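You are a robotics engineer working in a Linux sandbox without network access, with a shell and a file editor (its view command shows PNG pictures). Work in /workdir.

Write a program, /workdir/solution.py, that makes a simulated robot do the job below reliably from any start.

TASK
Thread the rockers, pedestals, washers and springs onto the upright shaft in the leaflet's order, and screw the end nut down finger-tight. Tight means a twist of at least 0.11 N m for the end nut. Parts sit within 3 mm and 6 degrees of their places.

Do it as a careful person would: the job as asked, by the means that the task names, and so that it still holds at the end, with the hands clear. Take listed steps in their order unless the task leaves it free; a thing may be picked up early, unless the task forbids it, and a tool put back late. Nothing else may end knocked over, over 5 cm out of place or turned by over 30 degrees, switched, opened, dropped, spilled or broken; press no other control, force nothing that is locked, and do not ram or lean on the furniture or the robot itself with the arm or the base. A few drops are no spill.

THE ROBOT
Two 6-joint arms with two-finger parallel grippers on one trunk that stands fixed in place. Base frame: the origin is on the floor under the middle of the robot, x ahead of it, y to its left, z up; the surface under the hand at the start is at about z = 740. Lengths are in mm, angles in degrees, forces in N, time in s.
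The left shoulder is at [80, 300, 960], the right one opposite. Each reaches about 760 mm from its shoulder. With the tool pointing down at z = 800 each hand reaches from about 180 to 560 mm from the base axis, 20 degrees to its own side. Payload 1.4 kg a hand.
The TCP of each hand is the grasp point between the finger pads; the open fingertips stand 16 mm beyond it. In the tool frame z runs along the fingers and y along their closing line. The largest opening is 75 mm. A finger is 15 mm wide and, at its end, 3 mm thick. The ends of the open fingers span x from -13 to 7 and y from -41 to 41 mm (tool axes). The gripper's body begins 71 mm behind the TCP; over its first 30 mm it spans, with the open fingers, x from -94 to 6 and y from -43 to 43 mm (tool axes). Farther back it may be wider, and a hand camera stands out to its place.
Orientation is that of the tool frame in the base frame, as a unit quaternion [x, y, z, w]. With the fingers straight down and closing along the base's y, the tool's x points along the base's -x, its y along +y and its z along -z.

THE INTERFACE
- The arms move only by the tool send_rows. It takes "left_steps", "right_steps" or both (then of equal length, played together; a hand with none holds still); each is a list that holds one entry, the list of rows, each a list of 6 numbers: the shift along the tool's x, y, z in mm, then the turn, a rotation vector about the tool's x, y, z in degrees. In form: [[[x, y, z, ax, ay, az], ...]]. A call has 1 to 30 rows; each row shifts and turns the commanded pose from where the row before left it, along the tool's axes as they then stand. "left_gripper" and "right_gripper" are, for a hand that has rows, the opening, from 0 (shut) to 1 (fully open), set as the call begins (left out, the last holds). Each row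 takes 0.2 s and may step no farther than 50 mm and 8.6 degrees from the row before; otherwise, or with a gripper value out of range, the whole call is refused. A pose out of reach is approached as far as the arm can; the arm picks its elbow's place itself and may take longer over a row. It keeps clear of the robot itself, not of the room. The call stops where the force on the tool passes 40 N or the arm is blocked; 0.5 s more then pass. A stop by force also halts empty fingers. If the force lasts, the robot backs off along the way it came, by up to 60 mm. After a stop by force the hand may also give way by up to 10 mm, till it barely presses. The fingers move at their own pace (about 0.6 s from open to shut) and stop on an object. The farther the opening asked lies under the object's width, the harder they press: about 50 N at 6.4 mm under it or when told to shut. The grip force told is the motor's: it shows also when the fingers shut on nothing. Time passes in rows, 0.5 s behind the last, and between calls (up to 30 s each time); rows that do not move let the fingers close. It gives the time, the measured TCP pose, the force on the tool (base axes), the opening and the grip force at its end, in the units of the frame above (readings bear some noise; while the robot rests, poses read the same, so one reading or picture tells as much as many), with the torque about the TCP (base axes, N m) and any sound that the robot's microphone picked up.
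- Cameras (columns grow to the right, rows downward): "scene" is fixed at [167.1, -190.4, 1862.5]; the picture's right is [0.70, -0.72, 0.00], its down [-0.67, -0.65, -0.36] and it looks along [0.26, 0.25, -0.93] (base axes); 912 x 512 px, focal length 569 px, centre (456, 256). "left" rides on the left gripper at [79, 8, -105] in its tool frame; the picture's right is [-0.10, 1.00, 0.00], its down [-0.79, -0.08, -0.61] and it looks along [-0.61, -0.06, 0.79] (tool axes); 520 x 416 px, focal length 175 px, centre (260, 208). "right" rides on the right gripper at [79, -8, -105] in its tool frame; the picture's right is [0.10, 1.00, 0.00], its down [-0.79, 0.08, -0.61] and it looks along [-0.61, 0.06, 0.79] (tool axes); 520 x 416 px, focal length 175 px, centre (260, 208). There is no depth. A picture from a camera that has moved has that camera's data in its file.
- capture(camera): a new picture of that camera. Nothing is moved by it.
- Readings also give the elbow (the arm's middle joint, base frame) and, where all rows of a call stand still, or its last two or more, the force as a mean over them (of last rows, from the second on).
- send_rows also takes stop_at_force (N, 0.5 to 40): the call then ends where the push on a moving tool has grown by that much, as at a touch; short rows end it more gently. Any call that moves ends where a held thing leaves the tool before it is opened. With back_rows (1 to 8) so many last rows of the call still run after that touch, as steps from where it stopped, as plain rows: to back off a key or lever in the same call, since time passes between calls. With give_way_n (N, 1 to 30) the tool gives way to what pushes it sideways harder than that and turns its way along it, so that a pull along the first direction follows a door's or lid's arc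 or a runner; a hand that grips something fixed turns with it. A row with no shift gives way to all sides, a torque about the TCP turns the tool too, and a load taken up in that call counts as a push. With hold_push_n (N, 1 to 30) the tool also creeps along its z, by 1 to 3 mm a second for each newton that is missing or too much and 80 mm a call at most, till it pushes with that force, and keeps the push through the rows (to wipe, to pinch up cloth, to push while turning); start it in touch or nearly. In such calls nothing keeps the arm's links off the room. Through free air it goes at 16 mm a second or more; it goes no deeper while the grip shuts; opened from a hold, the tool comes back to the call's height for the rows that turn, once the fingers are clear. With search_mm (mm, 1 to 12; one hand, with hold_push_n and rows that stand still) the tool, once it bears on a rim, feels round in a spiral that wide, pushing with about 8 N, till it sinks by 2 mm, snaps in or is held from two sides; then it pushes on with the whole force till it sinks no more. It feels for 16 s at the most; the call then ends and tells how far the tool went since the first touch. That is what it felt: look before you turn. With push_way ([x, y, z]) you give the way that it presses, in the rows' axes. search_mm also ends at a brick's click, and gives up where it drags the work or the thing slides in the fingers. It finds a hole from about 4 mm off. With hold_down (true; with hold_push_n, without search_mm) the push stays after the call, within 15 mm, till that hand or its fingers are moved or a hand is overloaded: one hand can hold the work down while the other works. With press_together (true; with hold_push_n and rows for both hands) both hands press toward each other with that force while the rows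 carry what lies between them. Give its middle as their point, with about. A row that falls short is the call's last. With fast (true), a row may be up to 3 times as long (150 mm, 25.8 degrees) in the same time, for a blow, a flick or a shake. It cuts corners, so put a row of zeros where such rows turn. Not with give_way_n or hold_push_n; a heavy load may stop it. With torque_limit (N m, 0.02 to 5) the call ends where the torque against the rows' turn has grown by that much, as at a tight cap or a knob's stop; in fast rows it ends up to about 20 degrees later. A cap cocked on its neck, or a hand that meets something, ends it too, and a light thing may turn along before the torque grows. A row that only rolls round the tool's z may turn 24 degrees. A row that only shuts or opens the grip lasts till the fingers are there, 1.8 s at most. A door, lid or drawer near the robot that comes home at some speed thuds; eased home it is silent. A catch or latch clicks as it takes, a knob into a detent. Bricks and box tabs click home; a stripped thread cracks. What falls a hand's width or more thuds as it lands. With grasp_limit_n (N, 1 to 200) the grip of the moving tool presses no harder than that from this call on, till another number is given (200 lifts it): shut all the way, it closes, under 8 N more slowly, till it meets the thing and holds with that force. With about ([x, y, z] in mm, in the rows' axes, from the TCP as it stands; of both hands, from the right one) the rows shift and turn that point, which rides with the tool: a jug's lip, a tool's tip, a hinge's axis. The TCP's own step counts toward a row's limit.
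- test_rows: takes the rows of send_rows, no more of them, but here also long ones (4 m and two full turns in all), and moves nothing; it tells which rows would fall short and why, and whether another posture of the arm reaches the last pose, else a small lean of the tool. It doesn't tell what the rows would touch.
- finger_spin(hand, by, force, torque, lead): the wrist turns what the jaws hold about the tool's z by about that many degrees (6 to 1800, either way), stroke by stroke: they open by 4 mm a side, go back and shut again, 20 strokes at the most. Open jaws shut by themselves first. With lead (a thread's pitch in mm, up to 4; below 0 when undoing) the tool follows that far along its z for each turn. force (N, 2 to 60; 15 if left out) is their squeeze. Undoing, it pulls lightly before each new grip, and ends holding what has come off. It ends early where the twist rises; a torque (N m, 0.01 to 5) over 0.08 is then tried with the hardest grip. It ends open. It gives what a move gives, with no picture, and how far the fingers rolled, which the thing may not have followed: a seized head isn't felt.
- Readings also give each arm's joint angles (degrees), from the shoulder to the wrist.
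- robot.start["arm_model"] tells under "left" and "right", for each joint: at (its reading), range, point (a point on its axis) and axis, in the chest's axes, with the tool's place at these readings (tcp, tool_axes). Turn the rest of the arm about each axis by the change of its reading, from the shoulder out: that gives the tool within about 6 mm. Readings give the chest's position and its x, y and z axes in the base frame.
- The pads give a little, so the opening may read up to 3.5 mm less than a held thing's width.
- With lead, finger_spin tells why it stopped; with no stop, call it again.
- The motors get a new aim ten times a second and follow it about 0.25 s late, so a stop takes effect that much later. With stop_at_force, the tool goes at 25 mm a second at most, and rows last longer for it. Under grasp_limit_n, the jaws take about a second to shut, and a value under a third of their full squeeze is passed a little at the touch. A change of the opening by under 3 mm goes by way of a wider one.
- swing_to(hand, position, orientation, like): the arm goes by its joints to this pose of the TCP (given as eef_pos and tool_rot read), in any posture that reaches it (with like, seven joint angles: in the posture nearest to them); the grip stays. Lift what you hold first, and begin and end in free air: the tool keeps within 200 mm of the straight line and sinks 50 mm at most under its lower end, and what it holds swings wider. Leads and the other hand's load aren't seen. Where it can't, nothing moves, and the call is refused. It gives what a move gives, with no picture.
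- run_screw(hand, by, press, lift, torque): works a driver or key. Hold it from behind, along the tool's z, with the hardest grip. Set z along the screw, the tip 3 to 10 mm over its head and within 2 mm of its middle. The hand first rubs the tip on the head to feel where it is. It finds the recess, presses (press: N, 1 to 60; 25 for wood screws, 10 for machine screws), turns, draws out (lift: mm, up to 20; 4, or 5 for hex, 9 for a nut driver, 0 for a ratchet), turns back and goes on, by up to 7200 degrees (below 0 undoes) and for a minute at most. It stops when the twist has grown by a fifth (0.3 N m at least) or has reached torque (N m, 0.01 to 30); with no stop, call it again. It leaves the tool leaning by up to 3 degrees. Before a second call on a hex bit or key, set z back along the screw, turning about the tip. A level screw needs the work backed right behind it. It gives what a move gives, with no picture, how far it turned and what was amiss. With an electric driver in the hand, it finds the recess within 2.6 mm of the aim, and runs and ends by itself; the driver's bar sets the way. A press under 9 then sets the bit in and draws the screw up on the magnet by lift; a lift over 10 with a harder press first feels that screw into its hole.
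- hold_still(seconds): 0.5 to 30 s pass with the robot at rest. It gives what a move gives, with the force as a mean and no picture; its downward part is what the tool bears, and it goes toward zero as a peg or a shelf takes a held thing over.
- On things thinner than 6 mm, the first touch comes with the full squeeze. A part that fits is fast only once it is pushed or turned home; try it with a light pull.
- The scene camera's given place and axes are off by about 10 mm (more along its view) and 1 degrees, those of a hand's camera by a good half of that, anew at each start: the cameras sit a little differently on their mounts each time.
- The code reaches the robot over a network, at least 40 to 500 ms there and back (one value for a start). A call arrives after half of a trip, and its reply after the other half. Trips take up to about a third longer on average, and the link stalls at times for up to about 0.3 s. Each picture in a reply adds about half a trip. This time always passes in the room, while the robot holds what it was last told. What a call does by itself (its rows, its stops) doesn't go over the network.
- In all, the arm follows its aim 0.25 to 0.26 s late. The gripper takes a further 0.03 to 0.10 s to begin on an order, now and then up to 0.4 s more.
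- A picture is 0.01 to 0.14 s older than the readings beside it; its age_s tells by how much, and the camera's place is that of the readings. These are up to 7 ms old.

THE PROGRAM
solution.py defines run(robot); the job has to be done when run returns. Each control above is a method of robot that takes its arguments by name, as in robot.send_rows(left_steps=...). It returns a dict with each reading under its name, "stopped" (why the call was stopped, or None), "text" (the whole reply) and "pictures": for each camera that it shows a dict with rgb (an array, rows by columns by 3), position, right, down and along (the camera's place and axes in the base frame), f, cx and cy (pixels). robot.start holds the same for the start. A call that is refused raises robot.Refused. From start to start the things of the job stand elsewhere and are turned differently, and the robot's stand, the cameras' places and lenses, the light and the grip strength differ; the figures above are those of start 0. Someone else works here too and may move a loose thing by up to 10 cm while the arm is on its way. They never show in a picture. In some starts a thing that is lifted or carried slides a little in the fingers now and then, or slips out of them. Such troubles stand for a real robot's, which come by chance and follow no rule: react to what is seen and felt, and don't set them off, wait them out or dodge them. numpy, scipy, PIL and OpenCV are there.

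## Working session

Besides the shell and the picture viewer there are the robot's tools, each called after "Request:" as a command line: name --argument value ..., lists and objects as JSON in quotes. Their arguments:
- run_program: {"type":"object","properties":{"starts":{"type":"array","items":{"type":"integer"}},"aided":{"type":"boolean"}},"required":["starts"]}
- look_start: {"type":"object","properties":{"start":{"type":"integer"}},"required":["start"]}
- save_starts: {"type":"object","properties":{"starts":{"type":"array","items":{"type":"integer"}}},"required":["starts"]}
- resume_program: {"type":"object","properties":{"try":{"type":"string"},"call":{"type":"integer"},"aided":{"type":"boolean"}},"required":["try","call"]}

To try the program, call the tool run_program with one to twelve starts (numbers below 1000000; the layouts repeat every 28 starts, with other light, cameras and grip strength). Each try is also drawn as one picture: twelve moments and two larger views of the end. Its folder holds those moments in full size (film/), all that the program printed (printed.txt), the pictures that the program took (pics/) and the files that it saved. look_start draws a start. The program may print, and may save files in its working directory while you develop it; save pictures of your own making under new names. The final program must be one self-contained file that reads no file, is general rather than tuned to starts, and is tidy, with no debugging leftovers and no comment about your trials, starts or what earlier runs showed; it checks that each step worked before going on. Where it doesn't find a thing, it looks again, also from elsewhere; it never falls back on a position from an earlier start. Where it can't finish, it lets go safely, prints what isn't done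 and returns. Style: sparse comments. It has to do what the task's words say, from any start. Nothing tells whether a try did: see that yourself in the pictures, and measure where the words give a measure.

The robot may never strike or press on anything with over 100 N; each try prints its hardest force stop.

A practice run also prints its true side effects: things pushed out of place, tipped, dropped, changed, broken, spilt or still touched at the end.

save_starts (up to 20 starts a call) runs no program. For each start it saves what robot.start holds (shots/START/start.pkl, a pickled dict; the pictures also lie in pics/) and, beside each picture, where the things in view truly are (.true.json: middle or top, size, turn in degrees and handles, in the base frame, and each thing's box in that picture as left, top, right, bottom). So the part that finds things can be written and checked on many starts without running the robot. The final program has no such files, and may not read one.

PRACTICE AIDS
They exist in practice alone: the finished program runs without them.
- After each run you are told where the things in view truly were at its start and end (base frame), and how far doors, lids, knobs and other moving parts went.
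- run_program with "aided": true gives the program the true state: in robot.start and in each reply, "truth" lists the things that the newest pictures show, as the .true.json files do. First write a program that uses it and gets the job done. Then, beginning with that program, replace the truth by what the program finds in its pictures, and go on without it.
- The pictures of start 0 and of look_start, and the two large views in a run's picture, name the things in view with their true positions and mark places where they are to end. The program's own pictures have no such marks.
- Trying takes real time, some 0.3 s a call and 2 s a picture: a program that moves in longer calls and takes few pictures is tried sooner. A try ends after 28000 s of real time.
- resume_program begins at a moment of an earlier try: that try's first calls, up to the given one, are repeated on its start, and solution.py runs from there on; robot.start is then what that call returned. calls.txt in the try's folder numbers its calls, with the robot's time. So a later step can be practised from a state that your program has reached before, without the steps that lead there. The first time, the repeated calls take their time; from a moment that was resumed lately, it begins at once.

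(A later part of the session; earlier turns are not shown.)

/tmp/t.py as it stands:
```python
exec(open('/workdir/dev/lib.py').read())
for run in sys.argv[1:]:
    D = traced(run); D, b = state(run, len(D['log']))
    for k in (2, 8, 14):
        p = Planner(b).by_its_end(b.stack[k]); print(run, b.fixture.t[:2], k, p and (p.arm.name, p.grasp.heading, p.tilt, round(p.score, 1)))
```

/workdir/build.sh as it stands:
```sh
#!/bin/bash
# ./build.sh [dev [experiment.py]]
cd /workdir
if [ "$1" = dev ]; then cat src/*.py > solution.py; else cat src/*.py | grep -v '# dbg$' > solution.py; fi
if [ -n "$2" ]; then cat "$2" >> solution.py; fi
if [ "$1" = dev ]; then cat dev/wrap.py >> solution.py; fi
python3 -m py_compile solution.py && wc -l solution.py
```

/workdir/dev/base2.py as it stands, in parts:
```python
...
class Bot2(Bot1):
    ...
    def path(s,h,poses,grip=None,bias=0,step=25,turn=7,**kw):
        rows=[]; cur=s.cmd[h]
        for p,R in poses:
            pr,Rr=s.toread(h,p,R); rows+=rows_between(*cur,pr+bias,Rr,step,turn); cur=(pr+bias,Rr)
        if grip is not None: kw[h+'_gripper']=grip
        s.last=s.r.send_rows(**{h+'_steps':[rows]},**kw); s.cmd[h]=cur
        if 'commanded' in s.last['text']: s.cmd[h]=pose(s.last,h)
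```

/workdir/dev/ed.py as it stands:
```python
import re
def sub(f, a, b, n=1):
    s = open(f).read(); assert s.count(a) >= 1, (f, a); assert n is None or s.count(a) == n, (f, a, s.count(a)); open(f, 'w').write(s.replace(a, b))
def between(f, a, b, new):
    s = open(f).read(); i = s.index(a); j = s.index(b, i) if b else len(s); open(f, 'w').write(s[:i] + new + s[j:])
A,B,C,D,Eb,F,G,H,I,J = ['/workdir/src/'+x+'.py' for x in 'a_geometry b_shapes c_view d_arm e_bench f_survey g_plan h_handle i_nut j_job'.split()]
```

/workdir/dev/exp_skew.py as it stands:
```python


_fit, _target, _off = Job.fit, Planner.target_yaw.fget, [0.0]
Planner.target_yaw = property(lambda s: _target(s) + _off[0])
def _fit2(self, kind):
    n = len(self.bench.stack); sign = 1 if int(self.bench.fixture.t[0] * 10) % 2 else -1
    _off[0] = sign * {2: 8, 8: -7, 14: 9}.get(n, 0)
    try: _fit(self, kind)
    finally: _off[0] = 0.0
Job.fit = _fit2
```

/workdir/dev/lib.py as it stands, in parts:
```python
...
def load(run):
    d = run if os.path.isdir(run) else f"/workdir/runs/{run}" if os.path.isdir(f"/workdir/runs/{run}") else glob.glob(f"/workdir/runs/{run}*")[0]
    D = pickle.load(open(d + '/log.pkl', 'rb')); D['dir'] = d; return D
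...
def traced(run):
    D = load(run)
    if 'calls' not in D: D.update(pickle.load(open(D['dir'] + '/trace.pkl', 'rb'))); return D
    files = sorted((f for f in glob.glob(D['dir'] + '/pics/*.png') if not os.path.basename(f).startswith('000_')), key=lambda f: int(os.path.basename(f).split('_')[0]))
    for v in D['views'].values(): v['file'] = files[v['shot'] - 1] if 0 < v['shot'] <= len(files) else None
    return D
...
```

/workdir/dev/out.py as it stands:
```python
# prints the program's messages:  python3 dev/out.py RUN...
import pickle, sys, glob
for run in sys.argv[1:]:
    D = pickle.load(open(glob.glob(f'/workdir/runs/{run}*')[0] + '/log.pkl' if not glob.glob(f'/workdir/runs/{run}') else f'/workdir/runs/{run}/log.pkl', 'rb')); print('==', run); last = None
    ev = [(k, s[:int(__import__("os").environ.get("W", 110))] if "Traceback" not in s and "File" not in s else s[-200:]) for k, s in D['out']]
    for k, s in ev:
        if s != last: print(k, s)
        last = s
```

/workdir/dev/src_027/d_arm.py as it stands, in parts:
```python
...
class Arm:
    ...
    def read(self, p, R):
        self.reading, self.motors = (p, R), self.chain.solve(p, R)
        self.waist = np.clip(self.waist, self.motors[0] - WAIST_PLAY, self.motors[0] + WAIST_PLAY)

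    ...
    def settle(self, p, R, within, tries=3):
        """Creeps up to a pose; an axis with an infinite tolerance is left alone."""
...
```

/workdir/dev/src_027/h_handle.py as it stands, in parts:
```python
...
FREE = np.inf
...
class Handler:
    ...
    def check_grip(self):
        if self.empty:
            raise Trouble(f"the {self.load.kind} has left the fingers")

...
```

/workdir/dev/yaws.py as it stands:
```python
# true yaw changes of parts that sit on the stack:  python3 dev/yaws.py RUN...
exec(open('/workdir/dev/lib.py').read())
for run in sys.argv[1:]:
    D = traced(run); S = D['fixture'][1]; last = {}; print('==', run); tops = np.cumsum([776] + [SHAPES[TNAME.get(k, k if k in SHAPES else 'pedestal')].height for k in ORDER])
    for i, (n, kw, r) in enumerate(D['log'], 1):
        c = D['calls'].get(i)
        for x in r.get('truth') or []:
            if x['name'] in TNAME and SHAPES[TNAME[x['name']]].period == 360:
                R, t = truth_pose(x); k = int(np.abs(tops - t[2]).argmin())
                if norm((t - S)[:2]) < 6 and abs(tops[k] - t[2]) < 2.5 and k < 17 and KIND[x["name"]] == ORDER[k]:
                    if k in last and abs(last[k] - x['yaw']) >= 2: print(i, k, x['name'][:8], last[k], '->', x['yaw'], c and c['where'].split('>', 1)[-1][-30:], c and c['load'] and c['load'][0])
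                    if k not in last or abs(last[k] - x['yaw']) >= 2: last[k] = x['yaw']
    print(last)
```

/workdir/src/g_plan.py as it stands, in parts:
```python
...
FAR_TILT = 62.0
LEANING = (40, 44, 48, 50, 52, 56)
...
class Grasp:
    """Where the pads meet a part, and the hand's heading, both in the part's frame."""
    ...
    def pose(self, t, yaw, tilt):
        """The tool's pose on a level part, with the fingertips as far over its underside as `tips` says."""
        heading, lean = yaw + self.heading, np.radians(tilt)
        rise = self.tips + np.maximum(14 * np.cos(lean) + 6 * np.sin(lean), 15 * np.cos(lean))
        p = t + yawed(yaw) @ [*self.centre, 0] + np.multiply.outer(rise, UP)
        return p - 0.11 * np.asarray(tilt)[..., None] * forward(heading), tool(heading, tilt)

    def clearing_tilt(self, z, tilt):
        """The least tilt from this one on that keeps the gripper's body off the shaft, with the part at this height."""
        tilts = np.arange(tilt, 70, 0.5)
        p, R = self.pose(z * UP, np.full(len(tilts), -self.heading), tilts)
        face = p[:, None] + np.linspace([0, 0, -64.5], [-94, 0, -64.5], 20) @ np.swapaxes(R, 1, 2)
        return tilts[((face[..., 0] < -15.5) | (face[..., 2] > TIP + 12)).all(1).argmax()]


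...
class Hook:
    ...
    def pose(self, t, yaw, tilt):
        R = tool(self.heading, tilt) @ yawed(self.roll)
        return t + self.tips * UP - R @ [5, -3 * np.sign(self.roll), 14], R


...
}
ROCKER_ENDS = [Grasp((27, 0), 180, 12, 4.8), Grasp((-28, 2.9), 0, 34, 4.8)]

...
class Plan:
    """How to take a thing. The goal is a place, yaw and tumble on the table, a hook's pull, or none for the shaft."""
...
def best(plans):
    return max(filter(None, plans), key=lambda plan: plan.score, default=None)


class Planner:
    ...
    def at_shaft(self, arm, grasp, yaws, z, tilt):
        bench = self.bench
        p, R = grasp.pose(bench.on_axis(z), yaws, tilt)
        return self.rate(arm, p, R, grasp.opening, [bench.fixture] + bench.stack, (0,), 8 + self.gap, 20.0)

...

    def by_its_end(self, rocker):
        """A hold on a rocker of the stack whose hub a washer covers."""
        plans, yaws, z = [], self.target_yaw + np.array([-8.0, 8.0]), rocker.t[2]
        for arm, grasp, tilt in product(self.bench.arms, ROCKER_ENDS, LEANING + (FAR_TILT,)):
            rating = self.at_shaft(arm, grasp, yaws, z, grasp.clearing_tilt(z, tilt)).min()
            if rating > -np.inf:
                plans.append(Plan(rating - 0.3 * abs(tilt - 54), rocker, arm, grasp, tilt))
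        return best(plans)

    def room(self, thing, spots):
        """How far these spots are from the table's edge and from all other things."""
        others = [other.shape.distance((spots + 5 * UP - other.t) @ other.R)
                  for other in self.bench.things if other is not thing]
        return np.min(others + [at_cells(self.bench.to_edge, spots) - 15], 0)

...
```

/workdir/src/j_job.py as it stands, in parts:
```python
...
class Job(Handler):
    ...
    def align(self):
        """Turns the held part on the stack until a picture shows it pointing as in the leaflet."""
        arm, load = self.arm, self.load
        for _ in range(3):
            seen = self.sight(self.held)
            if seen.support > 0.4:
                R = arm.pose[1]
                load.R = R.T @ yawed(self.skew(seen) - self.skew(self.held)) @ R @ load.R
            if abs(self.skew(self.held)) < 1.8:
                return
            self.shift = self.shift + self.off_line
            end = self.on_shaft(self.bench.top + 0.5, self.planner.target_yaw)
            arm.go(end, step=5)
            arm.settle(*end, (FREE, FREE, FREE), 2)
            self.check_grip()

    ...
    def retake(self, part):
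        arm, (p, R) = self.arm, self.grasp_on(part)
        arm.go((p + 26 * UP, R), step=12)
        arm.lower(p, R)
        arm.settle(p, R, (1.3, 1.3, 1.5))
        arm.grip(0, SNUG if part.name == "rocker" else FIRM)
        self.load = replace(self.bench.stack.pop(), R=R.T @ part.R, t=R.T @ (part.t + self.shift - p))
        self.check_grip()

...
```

```bash
cd /workdir && cat > /tmp/e.py <<'E'
exec(open('/workdir/dev/ed.py').read())
sub(G, 'ROCKER_ENDS = [Grasp((27, 0), 180, 12, 4.8), Grasp((-28, 2.9), 0, 34, 4.8)]', '''ROCKER_ENDS = [Grasp((41.5, -2.6), 160 + skew, 13, 4.8, cost=abs(skew) / 3) for skew in (-20, -10, 0, 10)]''')
sub(G, 'Plan(rating - 0.3 * abs(tilt - 54), rocker', 'Plan(rating - grasp.cost - 0.3 * abs(tilt - 54), rocker')
E
python3 /tmp/e.py; OMP_NUM_THREADS=1 python3 /tmp/t.py 025_start25 025_start26 025_start3 026_start30 026_start32 026_start36 027_start34 027_start38 027_start40 027_start41 027_start42 027_start44 022_start5 021_start17 021_start21 022_start27 019_start7 | sed 's/np.float64//'
```

```text
025_start25 [519.3 105.5] 2 ('right', 160, 52, (-0.6))
025_start25 [519.3 105.5] 8 ('right', 160, 52, (-0.6))
025_start25 [519.3 105.5] 14 ('right', 160, 56, (-0.6))
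025_start26 [470.3  55.5] 2 ('right', 160, 52, (-0.6))
025_start26 [470.3  55.5] 8 ('right', 160, 52, (-0.6))
025_start26 [470.3  55.5] 14 ('right', 160, 52, (-0.6))
025_start3 [569.8   5. ] 2 ('right', 160, 52, (-0.6))
025_start3 [569.8   5. ] 8 ('right', 160, 52, (-0.6))
025_start3 [569.8   5. ] 14 ('right', 160, 62.0, (-3.0))
026_start30 [470.  106.7] 2 ('right', 160, 52, (-0.6))
026_start30 [470.  106.7] 8 ('right', 160, 52, (-0.6))
026_start30 [470.  106.7] 14 ('right', 160, 52, (-0.6))
026_start32 [520.2   5.4] 2 ('right', 160, 52, (-0.6))
026_start32 [520.2   5.4] 8 ('right', 160, 52, (-0.6))
026_start32 [520.2   5.4] 14 ('right', 160, 52, (-0.6))
026_start36 [470.4 -45.2] 2 ('right', 160, 52, (-0.6))
026_start36 [470.4 -45.2] 8 ('right', 160, 52, (-0.6))
026_start36 [470.4 -45.2] 14 ('right', 160, 52, (-0.6))
027_start34 [519.2 106.4] 2 ('right', 160, 52, (-0.6))
027_start34 [519.2 106.4] 8 ('right', 160, 52, (-0.6))
027_start34 [519.2 106.4] 14 ('right', 160, 56, (-0.6))
027_start38 [469.8   5.2] 2 ('right', 160, 52, (-0.6))
027_start38 [469.8   5.2] 8 ('right', 160, 52, (-0.6))
027_start38 [469.8   5.2] 14 ('right', 160, 52, (-0.6))
027_start40 [470.  -44.6] 2 ('right', 160, 52, (-0.6))
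027_start40 [470.  -44.6] 8 ('right', 160, 52, (-0.6))
027_start40 [470.  -44.6] 14 ('right', 160, 52, (-0.6))
027_start41 [519.9 106. ] 2 ('right', 160, 52, (-0.6))
027_start41 [519.9 106. ] 8 ('right', 160, 52, (-0.6))
027_start41 [519.9 106. ] 14 ('right', 160, 52, (-0.6))
027_start42 [470.4  54.9] 2 ('right', 160, 52, (-0.6))
027_start42 [470.4  54.9] 8 ('right', 160, 52, (-0.6))
027_start42 [470.4  54.9] 14 ('right', 160, 52, (-0.6))
027_start44 [519.6  55.7] 2 ('right', 160, 52, (-0.6))
027_start44 [519.6  55.7] 8 ('right', 160, 52, (-0.6))
027_start44 [519.6  55.7] 14 ('right', 160, 52, (-0.6))
022_start5 [570.3 -46.4] 2 ('right', 160, 52, (-0.6))
022_start5 [570.3 -46.4] 8 ('right', 160, 52, (-0.6))
022_start5 [570.3 -46.4] 14 ('right', 160, 62.0, (-2.4))
021_start17 [520.2 105.5] 2 ('right', 160, 52, (-0.6))
021_start17 [520.2 105.5] 8 ('right', 160, 52, (-0.6))
021_start17 [520.2 105.5] 14 ('right', 160, 52, (-0.6))
021_start21 [469.5 -44.4] 2 ('right', 160, 52, (-0.6))
021_start21 [469.5 -44.4] 8 ('right', 160, 52, (-0.6))
021_start21 [469.5 -44.4] 14 ('right', 160, 52, (-0.6))
022_start27 [569.7   5.1] 2 ('right', 160, 52, (-0.6))
022_start27 [569.7   5.1] 8 ('right', 160, 52, (-0.6))
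022_start27 [569.7   5.1] 14 ('right', 160, 62.0, (-2.4))
019_start7 [470.   55.6] 2 ('right', 160, 52, (-0.6))
019_start7 [470.   55.6] 8 ('right', 160, 52, (-0.6))
019_start7 [470.   55.6] 14 ('right', 160, 52, (-0.6))
```

```bash
cd /workdir && cat > /tmp/e.py <<'E'
exec(open('/workdir/dev/ed.py').read())
sub(G, 'ROCKER_ENDS = [Grasp((41.5, -2.6), 160 + skew, 13, 4.8, cost=abs(skew) / 3) for skew in (-20, -10, 0, 10)]', '''VALVE_END = Grasp((41.5, -2.6), 160, 13, 4.8)''')
between(G, '    def by_its_end(self, rocker):', '    def room(self', '''    def by_its_end(self, rocker):
        """A hold on a rocker of the stack whose hub a washer covers."""
        plans, yaws, z = [], self.target_yaw + np.array([-8.0, 8.0]), rocker.t[2]
        for arm, tilt in product(self.bench.arms, LEANING + (FAR_TILT,)):
            rating = self.at_shaft(arm, VALVE_END, yaws, z, VALVE_END.clearing_tilt(z, tilt)).min()
            if rating > -np.inf:
                plans.append(Plan(rating - 0.3 * abs(tilt - 54), rocker, arm, VALVE_END, tilt))
        return best(plans)

''')
sub(J, '''            arm.settle(*end, (FREE, FREE, FREE), 2)
            self.check_grip()''', '''            arm.settle(*end, (1, 1, FREE), 2)
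            self.check_grip()''')
E
python3 /tmp/e.py; ./build.sh dev dev/exp_skew.py
```

```text
2332 solution.py
```

Request:
run_program --starts '[46,51,55]' --aided true

```text
start 46: the program ran to its end; ended at 1865 s after 975 calls; force stops 0; side effects: none; picture: runs/028_start46/film.png
truly, at the start (base frame, mm): inlet rocker middle [311.0, 122.0, 749.0], turned 137.0 degrees; plain pedestal middle [600.0, -169.0, 751.0], turned 80.0 degrees; exhaust rocker middle [520.0, 413.0, 749.0], turned -146.0 degrees; thrust washer middle [445.0, -204.0, 757.0], turned -90.0 degrees; spacer spring middle [639.0, -37.0, 752.0], turned -101.0 degrees; thrust washer middle [445.0, -152.0, 757.0], turned -90.0 degrees; inlet rocker middle [397.0, 461.0, 749.0], turned 32.0 degrees; oil-feed pedestal middle [632.0, 95.0, 751.0], turned 135.0 degrees; exhaust rocker middle [629.0, 401.0, 749.0], turned -6.0 degrees; thrust washer middle [445.0, -100.0, 757.0], turned -90.0 degrees; spacer spring middle [516.0, -7.0, 752.0], turned -83.0 degrees; thrust washer middle [445.0, -48.0, 757.0], turned -90.0 degrees; inlet rocker middle [358.0, -25.0, 749.0], turned 137.0 degrees; plain pedestal middle [268.0, -10.0, 751.0], turned -112.0 degrees; exhaust rocker middle [381.0, 352.0, 749.0], turned 68.0 degrees; thrust washer middle [445.0, 4.0, 757.0], turned -90.0 degrees
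truly, at the end (base frame, mm): inlet rocker middle [472.0, 150.0, 958.0], turned -90.0 degrees; plain pedestal middle [463.0, 155.0, 978.0], turned -89.0 degrees; exhaust rocker middle [472.0, 150.0, 998.0], turned -91.0 degrees; thrust washer middle [470.0, 155.0, 948.0], turned -104.0 degrees; spacer spring middle [470.0, 155.0, 935.0], turned -156.0 degrees; thrust washer middle [470.0, 155.0, 922.0], turned -98.0 degrees; inlet rocker middle [472.0, 150.0, 785.0], turned -89.0 degrees; oil-feed pedestal middle [473.0, 155.0, 892.0], turned -90.0 degrees; exhaust rocker middle [472.0, 151.0, 912.0], turned -91.0 degrees; inlet rocker middle [472.0, 150.0, 872.0], turned -91.0 degrees; plain pedestal middle [462.0, 155.0, 805.0], turned -92.0 degrees; exhaust rocker middle [472.0, 151.0, 825.0], turned -91.0 degrees; thrust washer middle [470.0, 155.0, 1009.0], turned -128.0 degrees; end nut middle [470.0, 155.0, 1019.0], turned -5.0 degrees; idler pulley middle [163.0, -610.0, 820.0], turned -90.0 degrees; press bed pin middle [277.0, -610.0, 689.0], turned -90.0 degrees
calls 975 cpu 89 stack 17 troubles 0

start 51: the program ran to its end; ended at 1637 s after 948 calls; force stops 0; side effects: none; picture: runs/028_start51/film.png
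truly, at the start (base frame, mm): inlet rocker middle [474.0, 298.0, 749.0], turned 17.0 degrees; plain pedestal middle [323.0, -189.0, 751.0], turned 124.0 degrees; exhaust rocker middle [333.0, 390.0, 749.0], turned 176.0 degrees; thrust washer middle [445.0, -354.0, 757.0], turned -90.0 degrees; spacer spring middle [293.0, 3.0, 752.0], turned -158.0 degrees; thrust washer middle [445.0, -302.0, 757.0], turned -90.0 degrees; inlet rocker middle [448.0, 407.0, 749.0], turned 22.0 degrees; oil-feed pedestal middle [617.0, -21.0, 751.0], turned 113.0 degrees; exhaust rocker middle [592.0, 166.0, 749.0], turned 51.0 degrees; thrust washer middle [445.0, -250.0, 757.0], turned -90.0 degrees; spacer spring middle [604.0, -117.0, 752.0], turned -33.0 degrees; thrust washer middle [445.0, -198.0, 757.0], turned -90.0 degrees; inlet rocker middle [361.0, 129.0, 749.0], turned -114.0 degrees; plain pedestal middle [355.0, -346.0, 751.0], turned 137.0 degrees; exhaust rocker middle [307.0, 266.0, 749.0], turned -28.0 degrees; thrust washer middle [445.0, -146.0, 757.0], turned -90.0 degrees
truly, at the end (base frame, mm): inlet rocker middle [472.0, 1.0, 958.0], turned -91.0 degrees; plain pedestal middle [463.0, 5.0, 805.0], turned -92.0 degrees; exhaust rocker middle [472.0, 1.0, 998.0], turned -91.0 degrees; thrust washer middle [470.0, 5.0, 1009.0], turned 63.0 degrees; inlet rocker middle [472.0, 0.0, 785.0], turned -89.0 degrees; oil-feed pedestal middle [473.0, 5.0, 892.0], turned -91.0 degrees; exhaust rocker middle [472.0, 1.0, 825.0], turned -91.0 degrees; thrust washer middle [470.0, 5.0, 835.0], turned 61.0 degrees; inlet rocker middle [472.0, 1.0, 872.0], turned -89.0 degrees; plain pedestal middle [462.0, 5.0, 978.0], turned -90.0 degrees; exhaust rocker middle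 [472.0, 1.0, 912.0], turned -92.0 degrees; thrust washer middle [470.0, 5.0, 922.0], turned -170.0 degrees; end nut middle [470.0, 5.0, 1019.0], turned 145.0 degrees; press bed pin middle [277.0, -760.0, 689.0], turned -90.0 degrees
calls 948 cpu 75 stack 17 troubles 0

start 55: the program ran to its end; ended at 1771 s after 1031 calls; force stops 0; side effects: none; picture: runs/028_start55/film.png
truly, at the start (base frame, mm): inlet rocker middle [574.0, 149.0, 749.0], turned -6.0 degrees; plain pedestal middle [678.0, -34.0, 751.0], turned 95.0 degrees; exhaust rocker middle [438.0, 156.0, 749.0], turned -11.0 degrees; thrust washer middle [545.0, -354.0, 757.0], turned -90.0 degrees; spacer spring middle [725.0, -396.0, 752.0], turned 111.0 degrees; thrust washer middle [545.0, -302.0, 757.0], turned -90.0 degrees; inlet rocker middle [444.0, 50.0, 749.0], turned -115.0 degrees; oil-feed pedestal middle [694.0, -156.0, 751.0], turned 122.0 degrees; exhaust rocker middle [349.0, 23.0, 749.0], turned 122.0 degrees; thrust washer middle [545.0, -250.0, 757.0], turned -90.0 degrees; spacer spring middle [442.0, -33.0, 752.0], turned -147.0 degrees; thrust washer middle [545.0, -198.0, 757.0], turned -90.0 degrees; inlet rocker middle [510.0, 320.0, 749.0], turned 16.0 degrees; plain pedestal middle [468.0, -114.0, 751.0], turned -57.0 degrees; exhaust rocker middle [433.0, 412.0, 749.0], turned -127.0 degrees; thrust washer middle [545.0, -146.0, 757.0], turned -90.0 degrees
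truly, at the end (base frame, mm): inlet rocker middle [572.0, 0.0, 872.0], turned -90.0 degrees; plain pedestal middle [563.0, 5.0, 978.0], turned -91.0 degrees; exhaust rocker middle [572.0, 1.0, 825.0], turned -91.0 degrees; thrust washer middle [570.0, 5.0, 1009.0], turned 14.0 degrees; spacer spring middle [570.0, 5.0, 935.0], turned 142.0 degrees; thrust washer middle [570.0, 5.0, 948.0], turned 20.0 degrees; inlet rocker middle [572.0, 1.0, 958.0], turned -91.0 degrees; oil-feed pedestal middle [572.0, 5.0, 892.0], turned -91.0 degrees; exhaust rocker middle [572.0, 0.0, 998.0], turned -90.0 degrees; thrust washer middle [570.0, 5.0, 922.0], turned 26.0 degrees; thrust washer middle [570.0, 5.0, 835.0], turned 12.0 degrees; inlet rocker middle [572.0, 0.0, 785.0], turned -89.0 degrees; plain pedestal middle [562.0, 5.0, 805.0], turned -90.0 degrees; exhaust rocker middle [572.0, 1.0, 912.0], turned -91.0 degrees; end nut middle [570.0, 5.0, 1019.0], turned -149.0 degrees; bronze bush middle [263.0, -760.0, 848.0], slid to 0.0 (shut 0.0, open 24.0)
truly, parts that move: bronze bush slides from 0 (shut) to 24 (open) mm: 0 at the start, 0 to 0 on the way, 0 at the end
calls 1031 cpu 89 stack 17 troubles 0
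```

```bash
cd /workdir && export OMP_NUM_THREADS=1; for r in 46 51 55; do python3 dev/out.py 028_start$r | awk '/below True/{p=1} /^[0-9]+ (direct|restage|drag)/{p=0} p' | cut -c1-100; done; python3 dev/yaws.py 028_start46 028_start51 028_start55 | cut -c1-120
```

```text
210   below True ('right', 160, 52, np.float64(-0.6))
214   exhaust rocker s0.83 b0.82 [-0.5  1.1 -0.1] [-0.1  0.   0.2] 7.4 was 6.6
216   exhaust rocker s0.82 b0.82 [-0.1  0.7  0.1] [-0.1  0.   0.3] 7.4 was 6.6
221   exhaust rocker s0.83 b0.81 [-0.   1.  -0.2] [ 0.4 -0.1  2.5] 10.6 was 7.3
223   exhaust rocker s0.90 b0.79 [ 0.   0.6 -0.1] [ 0.2 -0.1  2.2] -2.4 was 0.7
227   exhaust rocker s0.91 b0.80 [ 0.   0.8 -0.2] [ 0.  -0.1  2.1] -1.0 was -0.2
231   exhaust rocker s0.85 b0.81 [-0.2  0.8  0.4] [-0.1  0.   0.2] -1.2 was -1.0
445   below True ('right', 160, 52, np.float64(-0.6))
449   exhaust rocker s0.84 b0.74 [-0.5  0.1  0.4] [ 0.1 -0.1 -0.2] -6.3 was -7.3
451   exhaust rocker s0.82 b0.75 [-0.5 -0.3  0.5] [ 0.1 -0.  -0.1] -6.2 was -7.3
456   exhaust rocker s0.94 b0.73 [-0.5  0.3  0.2] [ 0.3 -0.2  1.4] -9.3 was -6.1
460   exhaust rocker s0.91 b0.73 [-0.8  0.1  0.5] [-0.  -0.1  1.4] -0.6 was 0.3
464   exhaust rocker s0.86 b0.76 [-0.5  0.1  1.1] [-0.1 -0.  -0.2] -0.5 was -0.6
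679   below True ('right', 160, 56, np.float64(-0.6))
683   exhaust rocker s0.85 b0.75 [ 0.  -0.1  0.8] [ 0.1 -0.   0. ] 9.0 was 8.0
685   exhaust rocker s0.82 b0.75 [-0.4 -0.3  0.7] [ 0.1 -0.   0.1] 8.9 was 8.0
690   exhaust rocker s0.94 b0.76 [-0.3  0.1  1. ] [ 0.1 -0.1  2.1] 6.9 was 9.0
692   exhaust rocker s0.96 b0.74 [-0.6  0.3  0.9] [ 0.3 -0.1  2.5] 0.2 was 0.2
696   exhaust rocker s0.84 b0.75 [-0.7 -0.3  0.7] [ 0.1 -0.  -0.2] 0.2 was 0.2
194   below True ('right', 160, 52, np.float64(-0.6))
197   exhaust rocker s0.79 b0.78 [0.5 1.6 0.1] [ 0.1 -0.1  0.2] -7.3 was -7.6
199   exhaust rocker s0.81 b0.80 [0.9 0.4 0.1] [ 0.1 -0.   0.3] -7.3 was -7.6
204   exhaust rocker s0.86 b0.78 [0.6 0.9 0. ] [ 0.1 -0.1  2.2] -9.2 was -7.3
206   exhaust rocker s0.89 b0.78 [ 0.3  1.1 -0.1] [ 0.  -0.1  2.4] -0.8 was -0.4
210   exhaust rocker s0.88 b0.81 [0.3 0.8 0.2] [-0.   0.   0.3] -0.9 was -0.8
432   below True ('right', 160, 52, np.float64(-0.6))
436   exhaust rocker s0.73 b0.73 [-0.1  0.2 -0.1] [ 0.   0.  -0.1] -6.9 was -6.6
438   exhaust rocker s0.77 b0.74 [ 0.5 -0.4 -0. ] [-0.  0.  0.] -7.0 was -6.6
443   exhaust rocker s0.87 b0.73 [ 0.1  0.9 -0.3] [ 0.2 -0.1  0.6] -9.4 was -7.2
447   exhaust rocker s0.91 b0.72 [-0.1  0.1 -0.2] [ 0.1 -0.1  0.5] -1.4 was -0.1
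451   exhaust rocker s0.81 b0.74 [ 0.4  0.4 -0. ] [0.  0.  0.3] -1.4 was -1.4
656   below True ('right', 160, 52, np.float64(-0.6))
659   exhaust rocker s0.77 b0.72 [-0.2  0.5 -0. ] [-0.  -0.  -0.1] -7.7 was -7.9
661   exhaust rocker s0.78 b0.76 [ 0.6 -0.2 -0.1] [ 0.  -0.   0.2] -8.1 was -7.9
666   exhaust rocker s0.79 b0.73 [-0.1  0.2  0.1] [ 0.4 -0.2  2.5] -11.3 was -8.3
670   exhaust rocker s0.89 b0.76 [0.9 1.  0.6] [ 0.1 -0.1  2. ] -1.9 was -0.1
672   exhaust rocker s0.86 b0.73 [0.7 0.2 0. ] [ 0.2 -0.1  1.9] -0.2 was -0.3
676   exhaust rocker s0.82 b0.74 [-0.   0.4  0.2] [ 0.1 -0.   0.1] -0.4 was -0.2
195   below True ('right', 160, 52, np.float64(-0.6))
198   exhaust rocker s0.81 b0.82 [-0.2  0.9 -0.3] [ 0.1 -0.   0.4] 7.9 was 7.5
200   exhaust rocker s0.82 b0.86 [0.1 0.2 0.2] [ 0.1 -0.   0.4] 7.9 was 7.5
205   exhaust rocker s0.43 b0.84 [-0.3  0.6  0.4] [ 0.1 -0.   3.3] 9.5 was 7.7
208   exhaust rocker s0.74 b0.81 [-0.5  1.1  0.5] [ 0.2 -0.1  4.5] 6.3 was 0.1
210   exhaust rocker s0.64 b0.81 [-0.5  1.5  0.7] [ 0.2 -0.1  3.6] -0.4 was -0.3
214   exhaust rocker s0.88 b0.83 [-0.5  1.6  0.9] [ 0.1 -0.1  0. ] -11.5 was -0.4
216   exhaust rocker s0.82 b0.83 [-0.3  1.6  0.5] [ 0.1 -0.   0.3] -11.5 was -0.4
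224   exhaust rocker s0.86 b0.83 [-0.6  0.8  0.3] [-0.1 -0.   2.1] -14.9 was -11.9
228   exhaust rocker s0.93 b0.82 [-0.2  0.8  0.6] [ 0.1 -0.1  3. ] -0.6 was -0.0
232   exhaust rocker s0.86 b0.85 [-0.2  0.8  0.4] [0.  0.  0.1] -0.5 was -0.6
482   below True ('right', 160, 52, np.float64(-0.6))
485   exhaust rocker s0.80 b0.76 [-0.3  0.4  0.6] [-0.  -0.  -0.1] -6.5 was -7.1
487   exhaust rocker s0.75 b0.76 [0.1 0.1 0.7] [ 0.1 -0.  -0.1] -6.7 was -7.1
494   exhaust rocker s0.88 b0.77 [0.  0.3 0.3] [ 0.1 -0.1  0.9] -9.7 was -6.6
498   exhaust rocker s0.95 b0.76 [ 0.2 -0.5  0.8] [ 0.2 -0.2  1.8] -1.0 was 0.2
502   exhaust rocker s0.83 b0.76 [-0.4 -0.1  0.7] [-0.   0.  -0.2] -0.7 was -1.0
706   below True ('right', 160, 62.0, np.float64(-2.4))
709   exhaust rocker s0.93 b0.71 [-0.1  0.2  0.3] [-0.1 -0.1  0.1] 6.4 was 7.7
711   exhaust rocker s0.89 b0.73 [ 0.1 -0.1  0.9] [-0.2 -0.  -0. ] 6.5 was 7.7
716   exhaust rocker s0.95 b0.71 [-0.3 -0.5  1. ] [ 0.1 -0.  -0.9] 4.8 was 6.2
718   exhaust rocker s0.73 b0.71 [-0.3  0.2  1.5] [-0.1  0.1 -1.3] 3.4 was -0.0
720   exhaust rocker s0.89 b0.69 [-0.4  0.3  1.2] [-0.  -0.  -1.5] -4.0 was 0.0
726   exhaust rocker s0.92 b0.74 [ 0.1 -0.1  0.2] [ 0.  -0.   0.1] 0.0 was 0.1
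== 028_start46
94 0 inlet ro -87.0 -> -89.0 fit>thread>align>go inlet rocker
222 2 exhaust  -83.0 -> -93.0 it>check_below>square>align>go exhaust rocker
224 2 exhaust  -93.0 -> -91.0 it>check_below>square>align>go exhaust rocker
409 8 exhaust  -103.0 -> -97.0 fit>thread>align>go exhaust rocker
455 8 exhaust  -97.0 -> -100.0 check_below>square>retake>grip None
457 8 exhaust  -100.0 -> -91.0 it>check_below>square>align>go exhaust rocker
562 12 inlet ro -93.0 -> -90.0 fit>thread>align>go inlet rocker
648 14 exhaust  -76.0 -> -82.0 fit>thread>slide_down>go exhaust rocker
691 14 exhaust  -82.0 -> -90.0 it>check_below>square>align>go exhaust rocker
{0: -89.0, 1: -92.0, 14: -90.0, 2: -91.0, 6: -91.0, 7: -90.0, 8: -91.0, 12: -90.0, 13: -89.0}
== 028_start51
76 0 inlet ro -94.0 -> -91.0 fit>thread>align>go inlet rocker
79 0 inlet ro -91.0 -> -89.0 fit>thread>align>go inlet rocker
203 2 exhaust  -98.0 -> -100.0 check_below>square>retake>grip None
205 2 exhaust  -100.0 -> -91.0 it>check_below>square>align>go exhaust rocker
386 14 exhaust  -40.0 -> -94.0 >thread>pass_shoulder>press>go exhaust rocker
442 8 exhaust  -97.0 -> -100.0 check_below>square>retake>grip None
444 8 exhaust  -100.0 -> -92.0 it>check_below>square>align>go exhaust rocker
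625 14 exhaust  -94.0 -> -99.0 >thread>pass_shoulder>press>go exhaust rocker
665 14 exhaust  -99.0 -> -102.0 check_below>square>retake>grip None
667 14 exhaust  -102.0 -> -92.0 it>check_below>square>align>go exhaust rocker
671 14 exhaust  -92.0 -> -90.0 it>check_below>square>align>go exhaust rocker
{0: -89.0, 1: -92.0, 14: -90.0, 2: -91.0, 6: -89.0, 7: -91.0, 8: -92.0, 12: -91.0, 13: -90.0}
== 028_start55
204 2 exhaust  -82.0 -> -85.0 check_below>square>retake>grip None
206 2 exhaust  -85.0 -> -94.0 it>check_below>square>align>go exhaust rocker
209 2 exhaust  -94.0 -> -101.0 it>check_below>square>align>go exhaust rocker
212 1 plain pe -88.0 -> -90.0 low>square>release>let_go>grip None
223 2 exhaust  -101.0 -> -105.0 check_below>square>retake>grip None
225 2 exhaust  -105.0 -> -91.0 it>check_below>square>align>go exhaust rocker
339 6 inlet ro -95.0 -> -91.0 fit>thread>align>go inlet rocker
443 8 exhaust  -92.0 -> -97.0 fit>thread>align>go exhaust rocker
493 8 exhaust  -97.0 -> -100.0 check_below>square>retake>grip None
495 8 exhaust  -100.0 -> -92.0 it>check_below>square>align>go exhaust rocker
582 12 inlet ro -89.0 -> -91.0 fit>thread>align>go inlet rocker
627 13 plain pe -78.0 -> -91.0 fit>thread>release>let_go>grip None
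664 14 exhaust  -30.0 -> -41.0 fit>thread>slide_down>pivot>go exhaust rocker
666 14 exhaust  -41.0 -> -45.0 fit>thread>slide_down>pivot>go exhaust rocker
670 14 exhaust  -45.0 -> -86.0 it>thread>slide_down>settle>go exhaust rocker
672 14 exhaust  -86.0 -> -83.0 fit>thread>align>go exhaust rocker
715 14 exhaust  -83.0 -> -86.0 check_below>square>retake>grip None
717 14 exhaust  -86.0 -> -91.0 it>check_below>square>align>go exhaust rocker
719 14 exhaust  -91.0 -> -94.0 it>check_below>square>align>go exhaust rocker
721 14 exhaust  -94.0 -> -91.0 it>check_below>square>align>go exhaust rocker
{0: -88.0, 13: -91.0, 1: -90.0, 14: -91.0, 2: -91.0, 6: -91.0, 7: -91.0, 8: -92.0, 12: -91.0}
```

```bash
cd /workdir && export OMP_NUM_THREADS=1; cat > /tmp/e.py <<'E'
exec(open('/workdir/dev/ed.py').read())
sub(J, '''        self.load = replace(self.bench.stack.pop(), R=R.T @ part.R, t=R.T @ (part.t + self.shift - p))''', '''        p[2] = arm.pose[0][2]
        self.load = replace(self.bench.stack.pop(), R=R.T @ part.R, t=R.T @ (part.t + self.shift - p))''')
E
python3 /tmp/e.py; python3 dev/hl.py 027_start38 466 484 | cut -c1-170; echo; python3 dev/hl.py 027_start40 468 480 | cut -c1-170; echo; python3 dev/hl.py 027_start42 541 549 695 708 | cut -c1-170
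```

```text
466 capture | rocker s0.78 d[-1.4 -1.   0.5] r[-0.2 -0.1 -0.3] | rocker s0.78 d[-1.5 -1.   0.6] r[-0.2 -0.1 -0.3]
   >>   hover s0.78 [-1.2 -1.2  0.2]
467 l pick>lower>go h-43 t40 lag [-0.  0. -2.] w 44.1 
468 l pick>lower>go h-44 t40 lag [ 0. -1. -1.] w 44.1 
469 l pick>close_on>grip h-44 t40 lag [-0. -1. -1.] w 0.0 
470 l pick>close_on>grip h-44 t40 lag [ 1. -0. -0.] w 43.5 
471 l handle>pick>go h-44 t39 lag [ 2. -2.  2.] w 43.5 
472 l ok_at>travel>sweep h-104 t1 lag [ 2. -1. -1.] w 74.7 
473 capture | rocker s0.81 d[0.9 0.9 0.5] r[ 0.7  0.5 -3.1] | rocker s0.69 d[-0.4 -1.1  0.2] r[-0.1 -0.2  3.1] | pedestal s0.38 d[ 3.9 12.  -0.8] r[-0.1 -0.2 -8.2]
474 l ok_at>travel>sweep h-45 t0 lag [ 1.  1. -1.] w 74.7 
475 capture | rocker s0.79 d[0.5 0.7 0.6] r[-0.1  0.  -0.3] | rocker s0.57 d[0.7 3.  0.2] r[-0.1 -0.   2. ] | rocker s0.52 d[-0.4  5.3  0.2] r[-0.1  0.  -3.5]
   >>   confirm rocker s0.79 [408.7 187.3 740.6]
   >> trouble: the fingers didn't close on the inlet rocker
   >> direct inlet rocker [408.7 187.3 740. ] left 0 44.0 -4 2.5
476 l hover>travel>sweep h-33 t43 lag [ 1. -1.  1.] w 44.0 
477 capture | rocker s0.79 d[-0.9  0.3  0.1] r[-0.2 -0.1  0.1] | rocker s0.79 d[-1.   0.4  0.1] r[-0.1 -0.1  0.1]
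   >>   hover s0.79 [-0.6  0.1 -0.3]
478 l pick>lower>go h-33 t44 lag [ 0. -0. -3.] w 44.0 
479 l pick>lower>go h-33 t44 lag [ 1. -0. -1.] w 44.0 
480 l pick>settle>go h-33 t44 lag [ 1.  0. -0.] w 44.0 
481 l pick>close_on>grip h-33 t44 lag [ 1.  0. -0.] w 29.3 
482 l handle>pick>go h-33 t42 lag [10. -2.  8.] w 29.3 est [-71.4 185.1 807.4] true [-72.  184.4 807. ] t2 y-33
483 l _over>travel>sweep h-74 t43 lag [ 2. -3.  5.] w 29.3 est [ -16.2   57.8 1046.9] true [ -17.4   56.  1046. ] t1 y-74
484 l hread>come_over>go h-74 t43 lag [ 1. -4.  5.] w 29.3 est [  -0.7    4.7 1047.3] true [  -1.4    3.  1047. ] t1 y-74

468 r thread>release>go h85 t52 lag [-1.  1.  3.] w 54.1 
469 capture | assembly s0.67 d[-0.2  1.5  0.9] r[0.  0.1 0.3] | washer s0.96 d[ 0.1 -0.1 -0.1] r[ 1.6 -0.   0. ]
   >>   washer s0.96 b0.67 [-0.2  1.   0.9] [ 0.1 -0.1 -0.1] -124.9 was -124
470 r square>withdraw>go h85 t51 lag [-2. -0.  6.] w 54.1 
   >> direct inlet rocker [300.7 100.2 740. ] left 20 44.0 -18 2.5
471 r travel>park>sweep h-20 t10 lag [-3. -1.  1.] w 74.7 
472 l hover>travel>sweep h49 t43 lag [ 4. -1.  2.] w 44.1 
473 capture | rocker s0.81 d[-0.5 -0.9  1.3] r[ 0.  -0.2 -0.3] | rocker s0.81 d[-0.6 -1.   1.5] r[ 0.  -0.1 -0.3]
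   >>   hover s0.81 [ 0.1 -0.3  0.6]
474 l pick>lower>go h49 t43 lag [  4.  -1. -58.] w 44.1 
   >> trouble: the left arm stopped: it fell short
   >> direct inlet rocker [300.8 100.  740. ] left 20 44.0 -27 2.5
475 l sweep>anchor>rest h49 t43 lag [0. 0. 0.] w 44.1 
476 l ravel>sweep>anchor h49 t43 lag [-0. -0. -0.] w 44.1 
477 l hover>travel>sweep h49 t44 lag [-1. -1. -1.] w 44.1 
478 capture | rocker s0.79 d[-0.8 -1.4  1.4] r[ 0.  -0.1 -0.1] | rocker s0.76 d[-1.  -1.6  1.6] r[-0.  -0.  -0.1]
   >>   hover s0.79 [ 0.  -0.6  0.4]
479 l pick>lower>go h49 t44 lag [-1.  1. -2.] w 44.1 
480 l pick>lower>go h49 t44 lag [ 0.  1. -2.] w 44.1 

541 capture | pedestal s0.06 d[-1.2 -0.5 -0.1] r[-0.   0.   0.4] | pedestal s0.06 d[ 3.  -0.4  0.7] r[-0.  -0.   0.2]
542 r pick>hover>rest h-11 t-0 lag [ 2.  3. -3.] w 68.0 
543 capture | pedestal s0.05 d[-1.  -0.4 -0.1] r[-0.  -0.   0.4] | pedestal s0.06 d[ 3.  -1.   0.8] r[-0.  -0.   0.4]
544 r ok_at>travel>sweep h-44 t-0 lag [-0.  1.  1.] w 74.9 
545 capture | rack s0.60 d[-1.9 -0.7  0.7] r[ 0.3 -0.2  0.5] | pedestal s0.73 d[-0.3  2.3  0.5] r[ 0.3 -0.1 -0.2]
546 r ok_at>travel>sweep h-1 t-0 lag [-1.  2. -1.] w 74.9 
547 capture | pedestal s0.76 d[-0.6  0.8 -0. ] r[ 0.  -0.1 -0.5] | pedestal s0.42 d[-0.4  3.8  0.2] r[ 0.  -0.1 -2.6] | pedestal s0.33 d[-1.3  6.4 -0.1] r[-0.  -0.1  3.7]
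   >>   confirm pedestal s0.76 [ 300.6 -289.4  740. ]
   >> trouble: the plain pedestal is not where it was
   >> restage plain pedestal [ 300.6 -289.4  740. ] right 270 0.0 -2 2.5
548 r hover>travel>sweep h-15 t-0 lag [-1.  1.  2.] w 67.9 
549 capture | pedestal s0.76 d[ 0.2 -0.5  0.2] r[-0.  -0.1  0.2] | pedestal s0.76 d[ 0.2 -0.5  0.3] r[-0.  -0.1  0.2]
   >>   hover s0.76 [ 0.3 -0.5  0.1]
695 l pick>lower>go h-75 t52 lag [ 2.  0. -2.] w 32.8 
696 l pick>close_on>grip h-75 t52 lag [ 2.  0. -1.] w 22.3 
697 l pick>close_on>grip h-75 t52 lag [ 2.  1. -2.] w 32.6 
698 l handle>pick>go h-75 t51 lag [ 3. -1.  3.] w 32.6 
699 l ok_at>travel>sweep h-104 t1 lag [ 1.  0. -2.] w 74.7 
700 capture | nut s0.85 d[-0.2 -0.6  0. ] r[-0.2  0.3  8.5]
701 l ok_at>travel>sweep h-105 t0 lag [ 0. -1. -3.] w 74.7 
702 capture | nut s0.79 d[-0.4 -0.6 -0.1] r[-0.1  0.   2.7] | nut s0.78 d[-0.3 -0.6 -0.1] r[ -0.1  -0.  -18.7] | nut s0.79 d[-0.4 -0.6 -0. ] r[-0.1  0.  13.6]
   >>   confirm nut s0.79 [358.1 -40.1 740. ]
   >> trouble: the fingers didn't close on the nut
   >> direct nut [358.1 -40.1 740. ] right -60 52.0 -1 2.5
703 l travel>park>sweep h20 t10 lag [1. 1. 2.] w 74.7 
704 r hover>travel>sweep h49 t52 lag [-2.  2. -2.] w 32.7 
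705 capture | nut s0.71 d[-0.9  1.   0.7] r[ 0.1 -0.1  0.9] | nut s0.71 d[-0.9  1.   0.7] r[ 0.2 -0.1  1.2]
   >>   hover s0.71 [-0.9  1.1  0.7]
706 r pick>lower>go h53 t52 lag [-0.  1. -0.] w 32.7 
707 r pick>lower>go h53 t52 lag [-1.  2. -1.] w 32.7 
708 r pick>close_on>grip h53 t52 lag [-1.  1. -1.] w 18.1 
```

```bash
cd /workdir && export OMP_NUM_THREADS=1; cat > /tmp/t.py <<'E'
exec(open('/workdir/dev/lib.py').read())
D = traced('027_start40')
for i in (472, 474, 479):
    n, kw, r = D['log'][i-1]; print(i, [l for l in r['text'].split('\n') if not l.startswith(('right', 'chest', 'truth'))][:12], np.array(kw['left_steps'][0]).round(1)[:9].tolist() if i > 472 else '')
print(D['start']['arm_model']['left']['range'])
for run in sorted(os.listdir('/workdir/runs'))[-16:]:
    if not os.path.exists(f'/workdir/runs/{run}/log.pkl'): continue
    D = load(run)
    print(run, [(i, D['calls'][i]['where'][-28:]) for i, (n, kw, r) in enumerate(D['log'], 1) if 'out of reach' in r['text'] and i in D['calls']])
E
python3 /tmp/t.py | cut -c1-1500
```

```text
472 ['clock: 780.8', 'left_eef_pos: [285.2, 90.4, 834.2]', 'left_tool_rot: [-0.377, 0.855, 0.145, 0.324]', 'left_contact_force: [0.2, 2.6, -0.3]', 'left_wrist_torque: [-0.05, 0.05, -0.02]', 'left_gripper_width: 44.1', 'left_gripper_force: 0.0', 'left_joint angles: [57.0, 23.8, 0.0, 114.2, 55.0, 129.9, 109.3]', 'left_elbow: [128.1, 194.3, 1201.4]', "left joints allow a turn about the tool's z of: [0.0, 0.0]"] 
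474 ['clock: 782.6', 'left_eef_pos: [284.8, 91.0, 833.1]', 'left_tool_rot: [-0.377, 0.855, 0.147, 0.323]', 'left_contact_force: [-0.5, 1.2, 0.2]', 'left_wrist_torque: [0.02, 0.04, -0.02]', 'left_gripper_width: 44.1', 'left_gripper_force: 0.0', 'left_joint angles: [57.0, 24.0, 0.0, 114.2, 54.9, 129.9, 109.3]', 'left_elbow: [127.8, 191.8, 1199.2]', "left hand out of reach, approached as far as the arm can: row 1 (row 1: the arm would meet the robot's body; short by 12.0 mm and 0.0 degrees)", "left joints allow a turn about the tool's z of: [0.0, 0.0]"] [[9.0, 0.0, 9.7, 0.1, -0.0, 0.1], [9.0, 0.0, 9.7, 0.1, -0.0, 0.1], [9.0, 0.0, 9.7, 0.1, -0.0, 0.1], [9.0, 0.0, 9.7, 0.1, -0.0, 0.1], [5.4, 0.1, 5.9, -0.0, -0.0, 0.0]]
479 ['clock: 788.8', 'left_eef_pos: [289.7, 89.3, 776.7]', 'left_tool_rot: [-0.379, 0.852, 0.144, 0.332]', 'left_contact_force: [-0.2, -3.0, 0.8]', 'left_wrist_torque: [0.0, 0.02, 0.09]', 'left_gripper_width: 44.1', 'left_gripper_force: 0.1', 'left_joint angles: [56.9, 32.6, 0.0, 117.0, 43.2, 130.8, 109.6]', 'left_elbow: [151.0, 163.8, 1181.1]', "left joints allow a turn about the tool's z of: [0.0, 0.0]"] [[8.9, 0.1, 9.8, -0.0, 0.0, 0.0], [8.9, 0.1, 9.8, -0.0, 0.0, 0.0], [8.9, 0.1, 9.8, -0.0, 0.0, 0.0], [8.9, 0.1, 9.8, -0.0, 0.0, 0.0], [5.4, 0.1, 5.9, -0.0, -0.0, 0.0]]
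[[-148.0, 173.0], [-88.0, 118.0], [0.0, 0.0], [2.0, 175.0], [-88.0, 88.0], [2.0, 178.0], [-118.0, 118.0]]
025_start25 []
025_start26 []
025_start3 []
026_start30 [(85, 'fit>square>withdraw>go')]
026_start32 [(387, 'fit>square>withdraw>go')]
026_start34 [(150, 'fit>square>withdraw>go'), (156, 'fit>square>withdraw>go'), (294, 'fit>square>withdraw>go'), (297, '__>guard>recover>withdraw>go'), (299, 'fit>square>withdraw>go'), (302, '__>guard>recover>withdraw>go'), (303, 't>square>examine>withdraw>go'), (306, '__>guard>recover>withdraw>go'), (307, 't>square>examine>withdraw>go'), (310, '__>guard>recover>withdraw>go'), (311, 't>square>examine>withdraw>go'), (314, '__>guard>recover>withdraw>go'), (315, 't>square>examine>withdraw>go'), (316, 't>square>examine>withdraw>go'), (317, 't>square>examine>withdraw>go'), (318, 't>square>examine>withdraw>go'), (319, 't>square>examine>withdraw>go'), (322, '>square>examine>travel>sweep'), (325, '>square>examine>travel>sweep'), (328, 'fit>square>withdraw>go'), (331, '__>guard>recover>withdraw>go'), (332, 't>square>examine>withdraw>go'), (333, 't>square>examine>withdraw>go'), (334, 't>square>examine>withdraw>go'), (335, 't>square>examine>withdraw>go')]
026_start36 []
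027_start34 []
027_start38 []
027_start40 [(474, 't>fetch>handle>pick>lower>go')]
027_start41 []
027_start42 []
027_start44 []
028_start46 []
028_start51 []
028_start55 []
```

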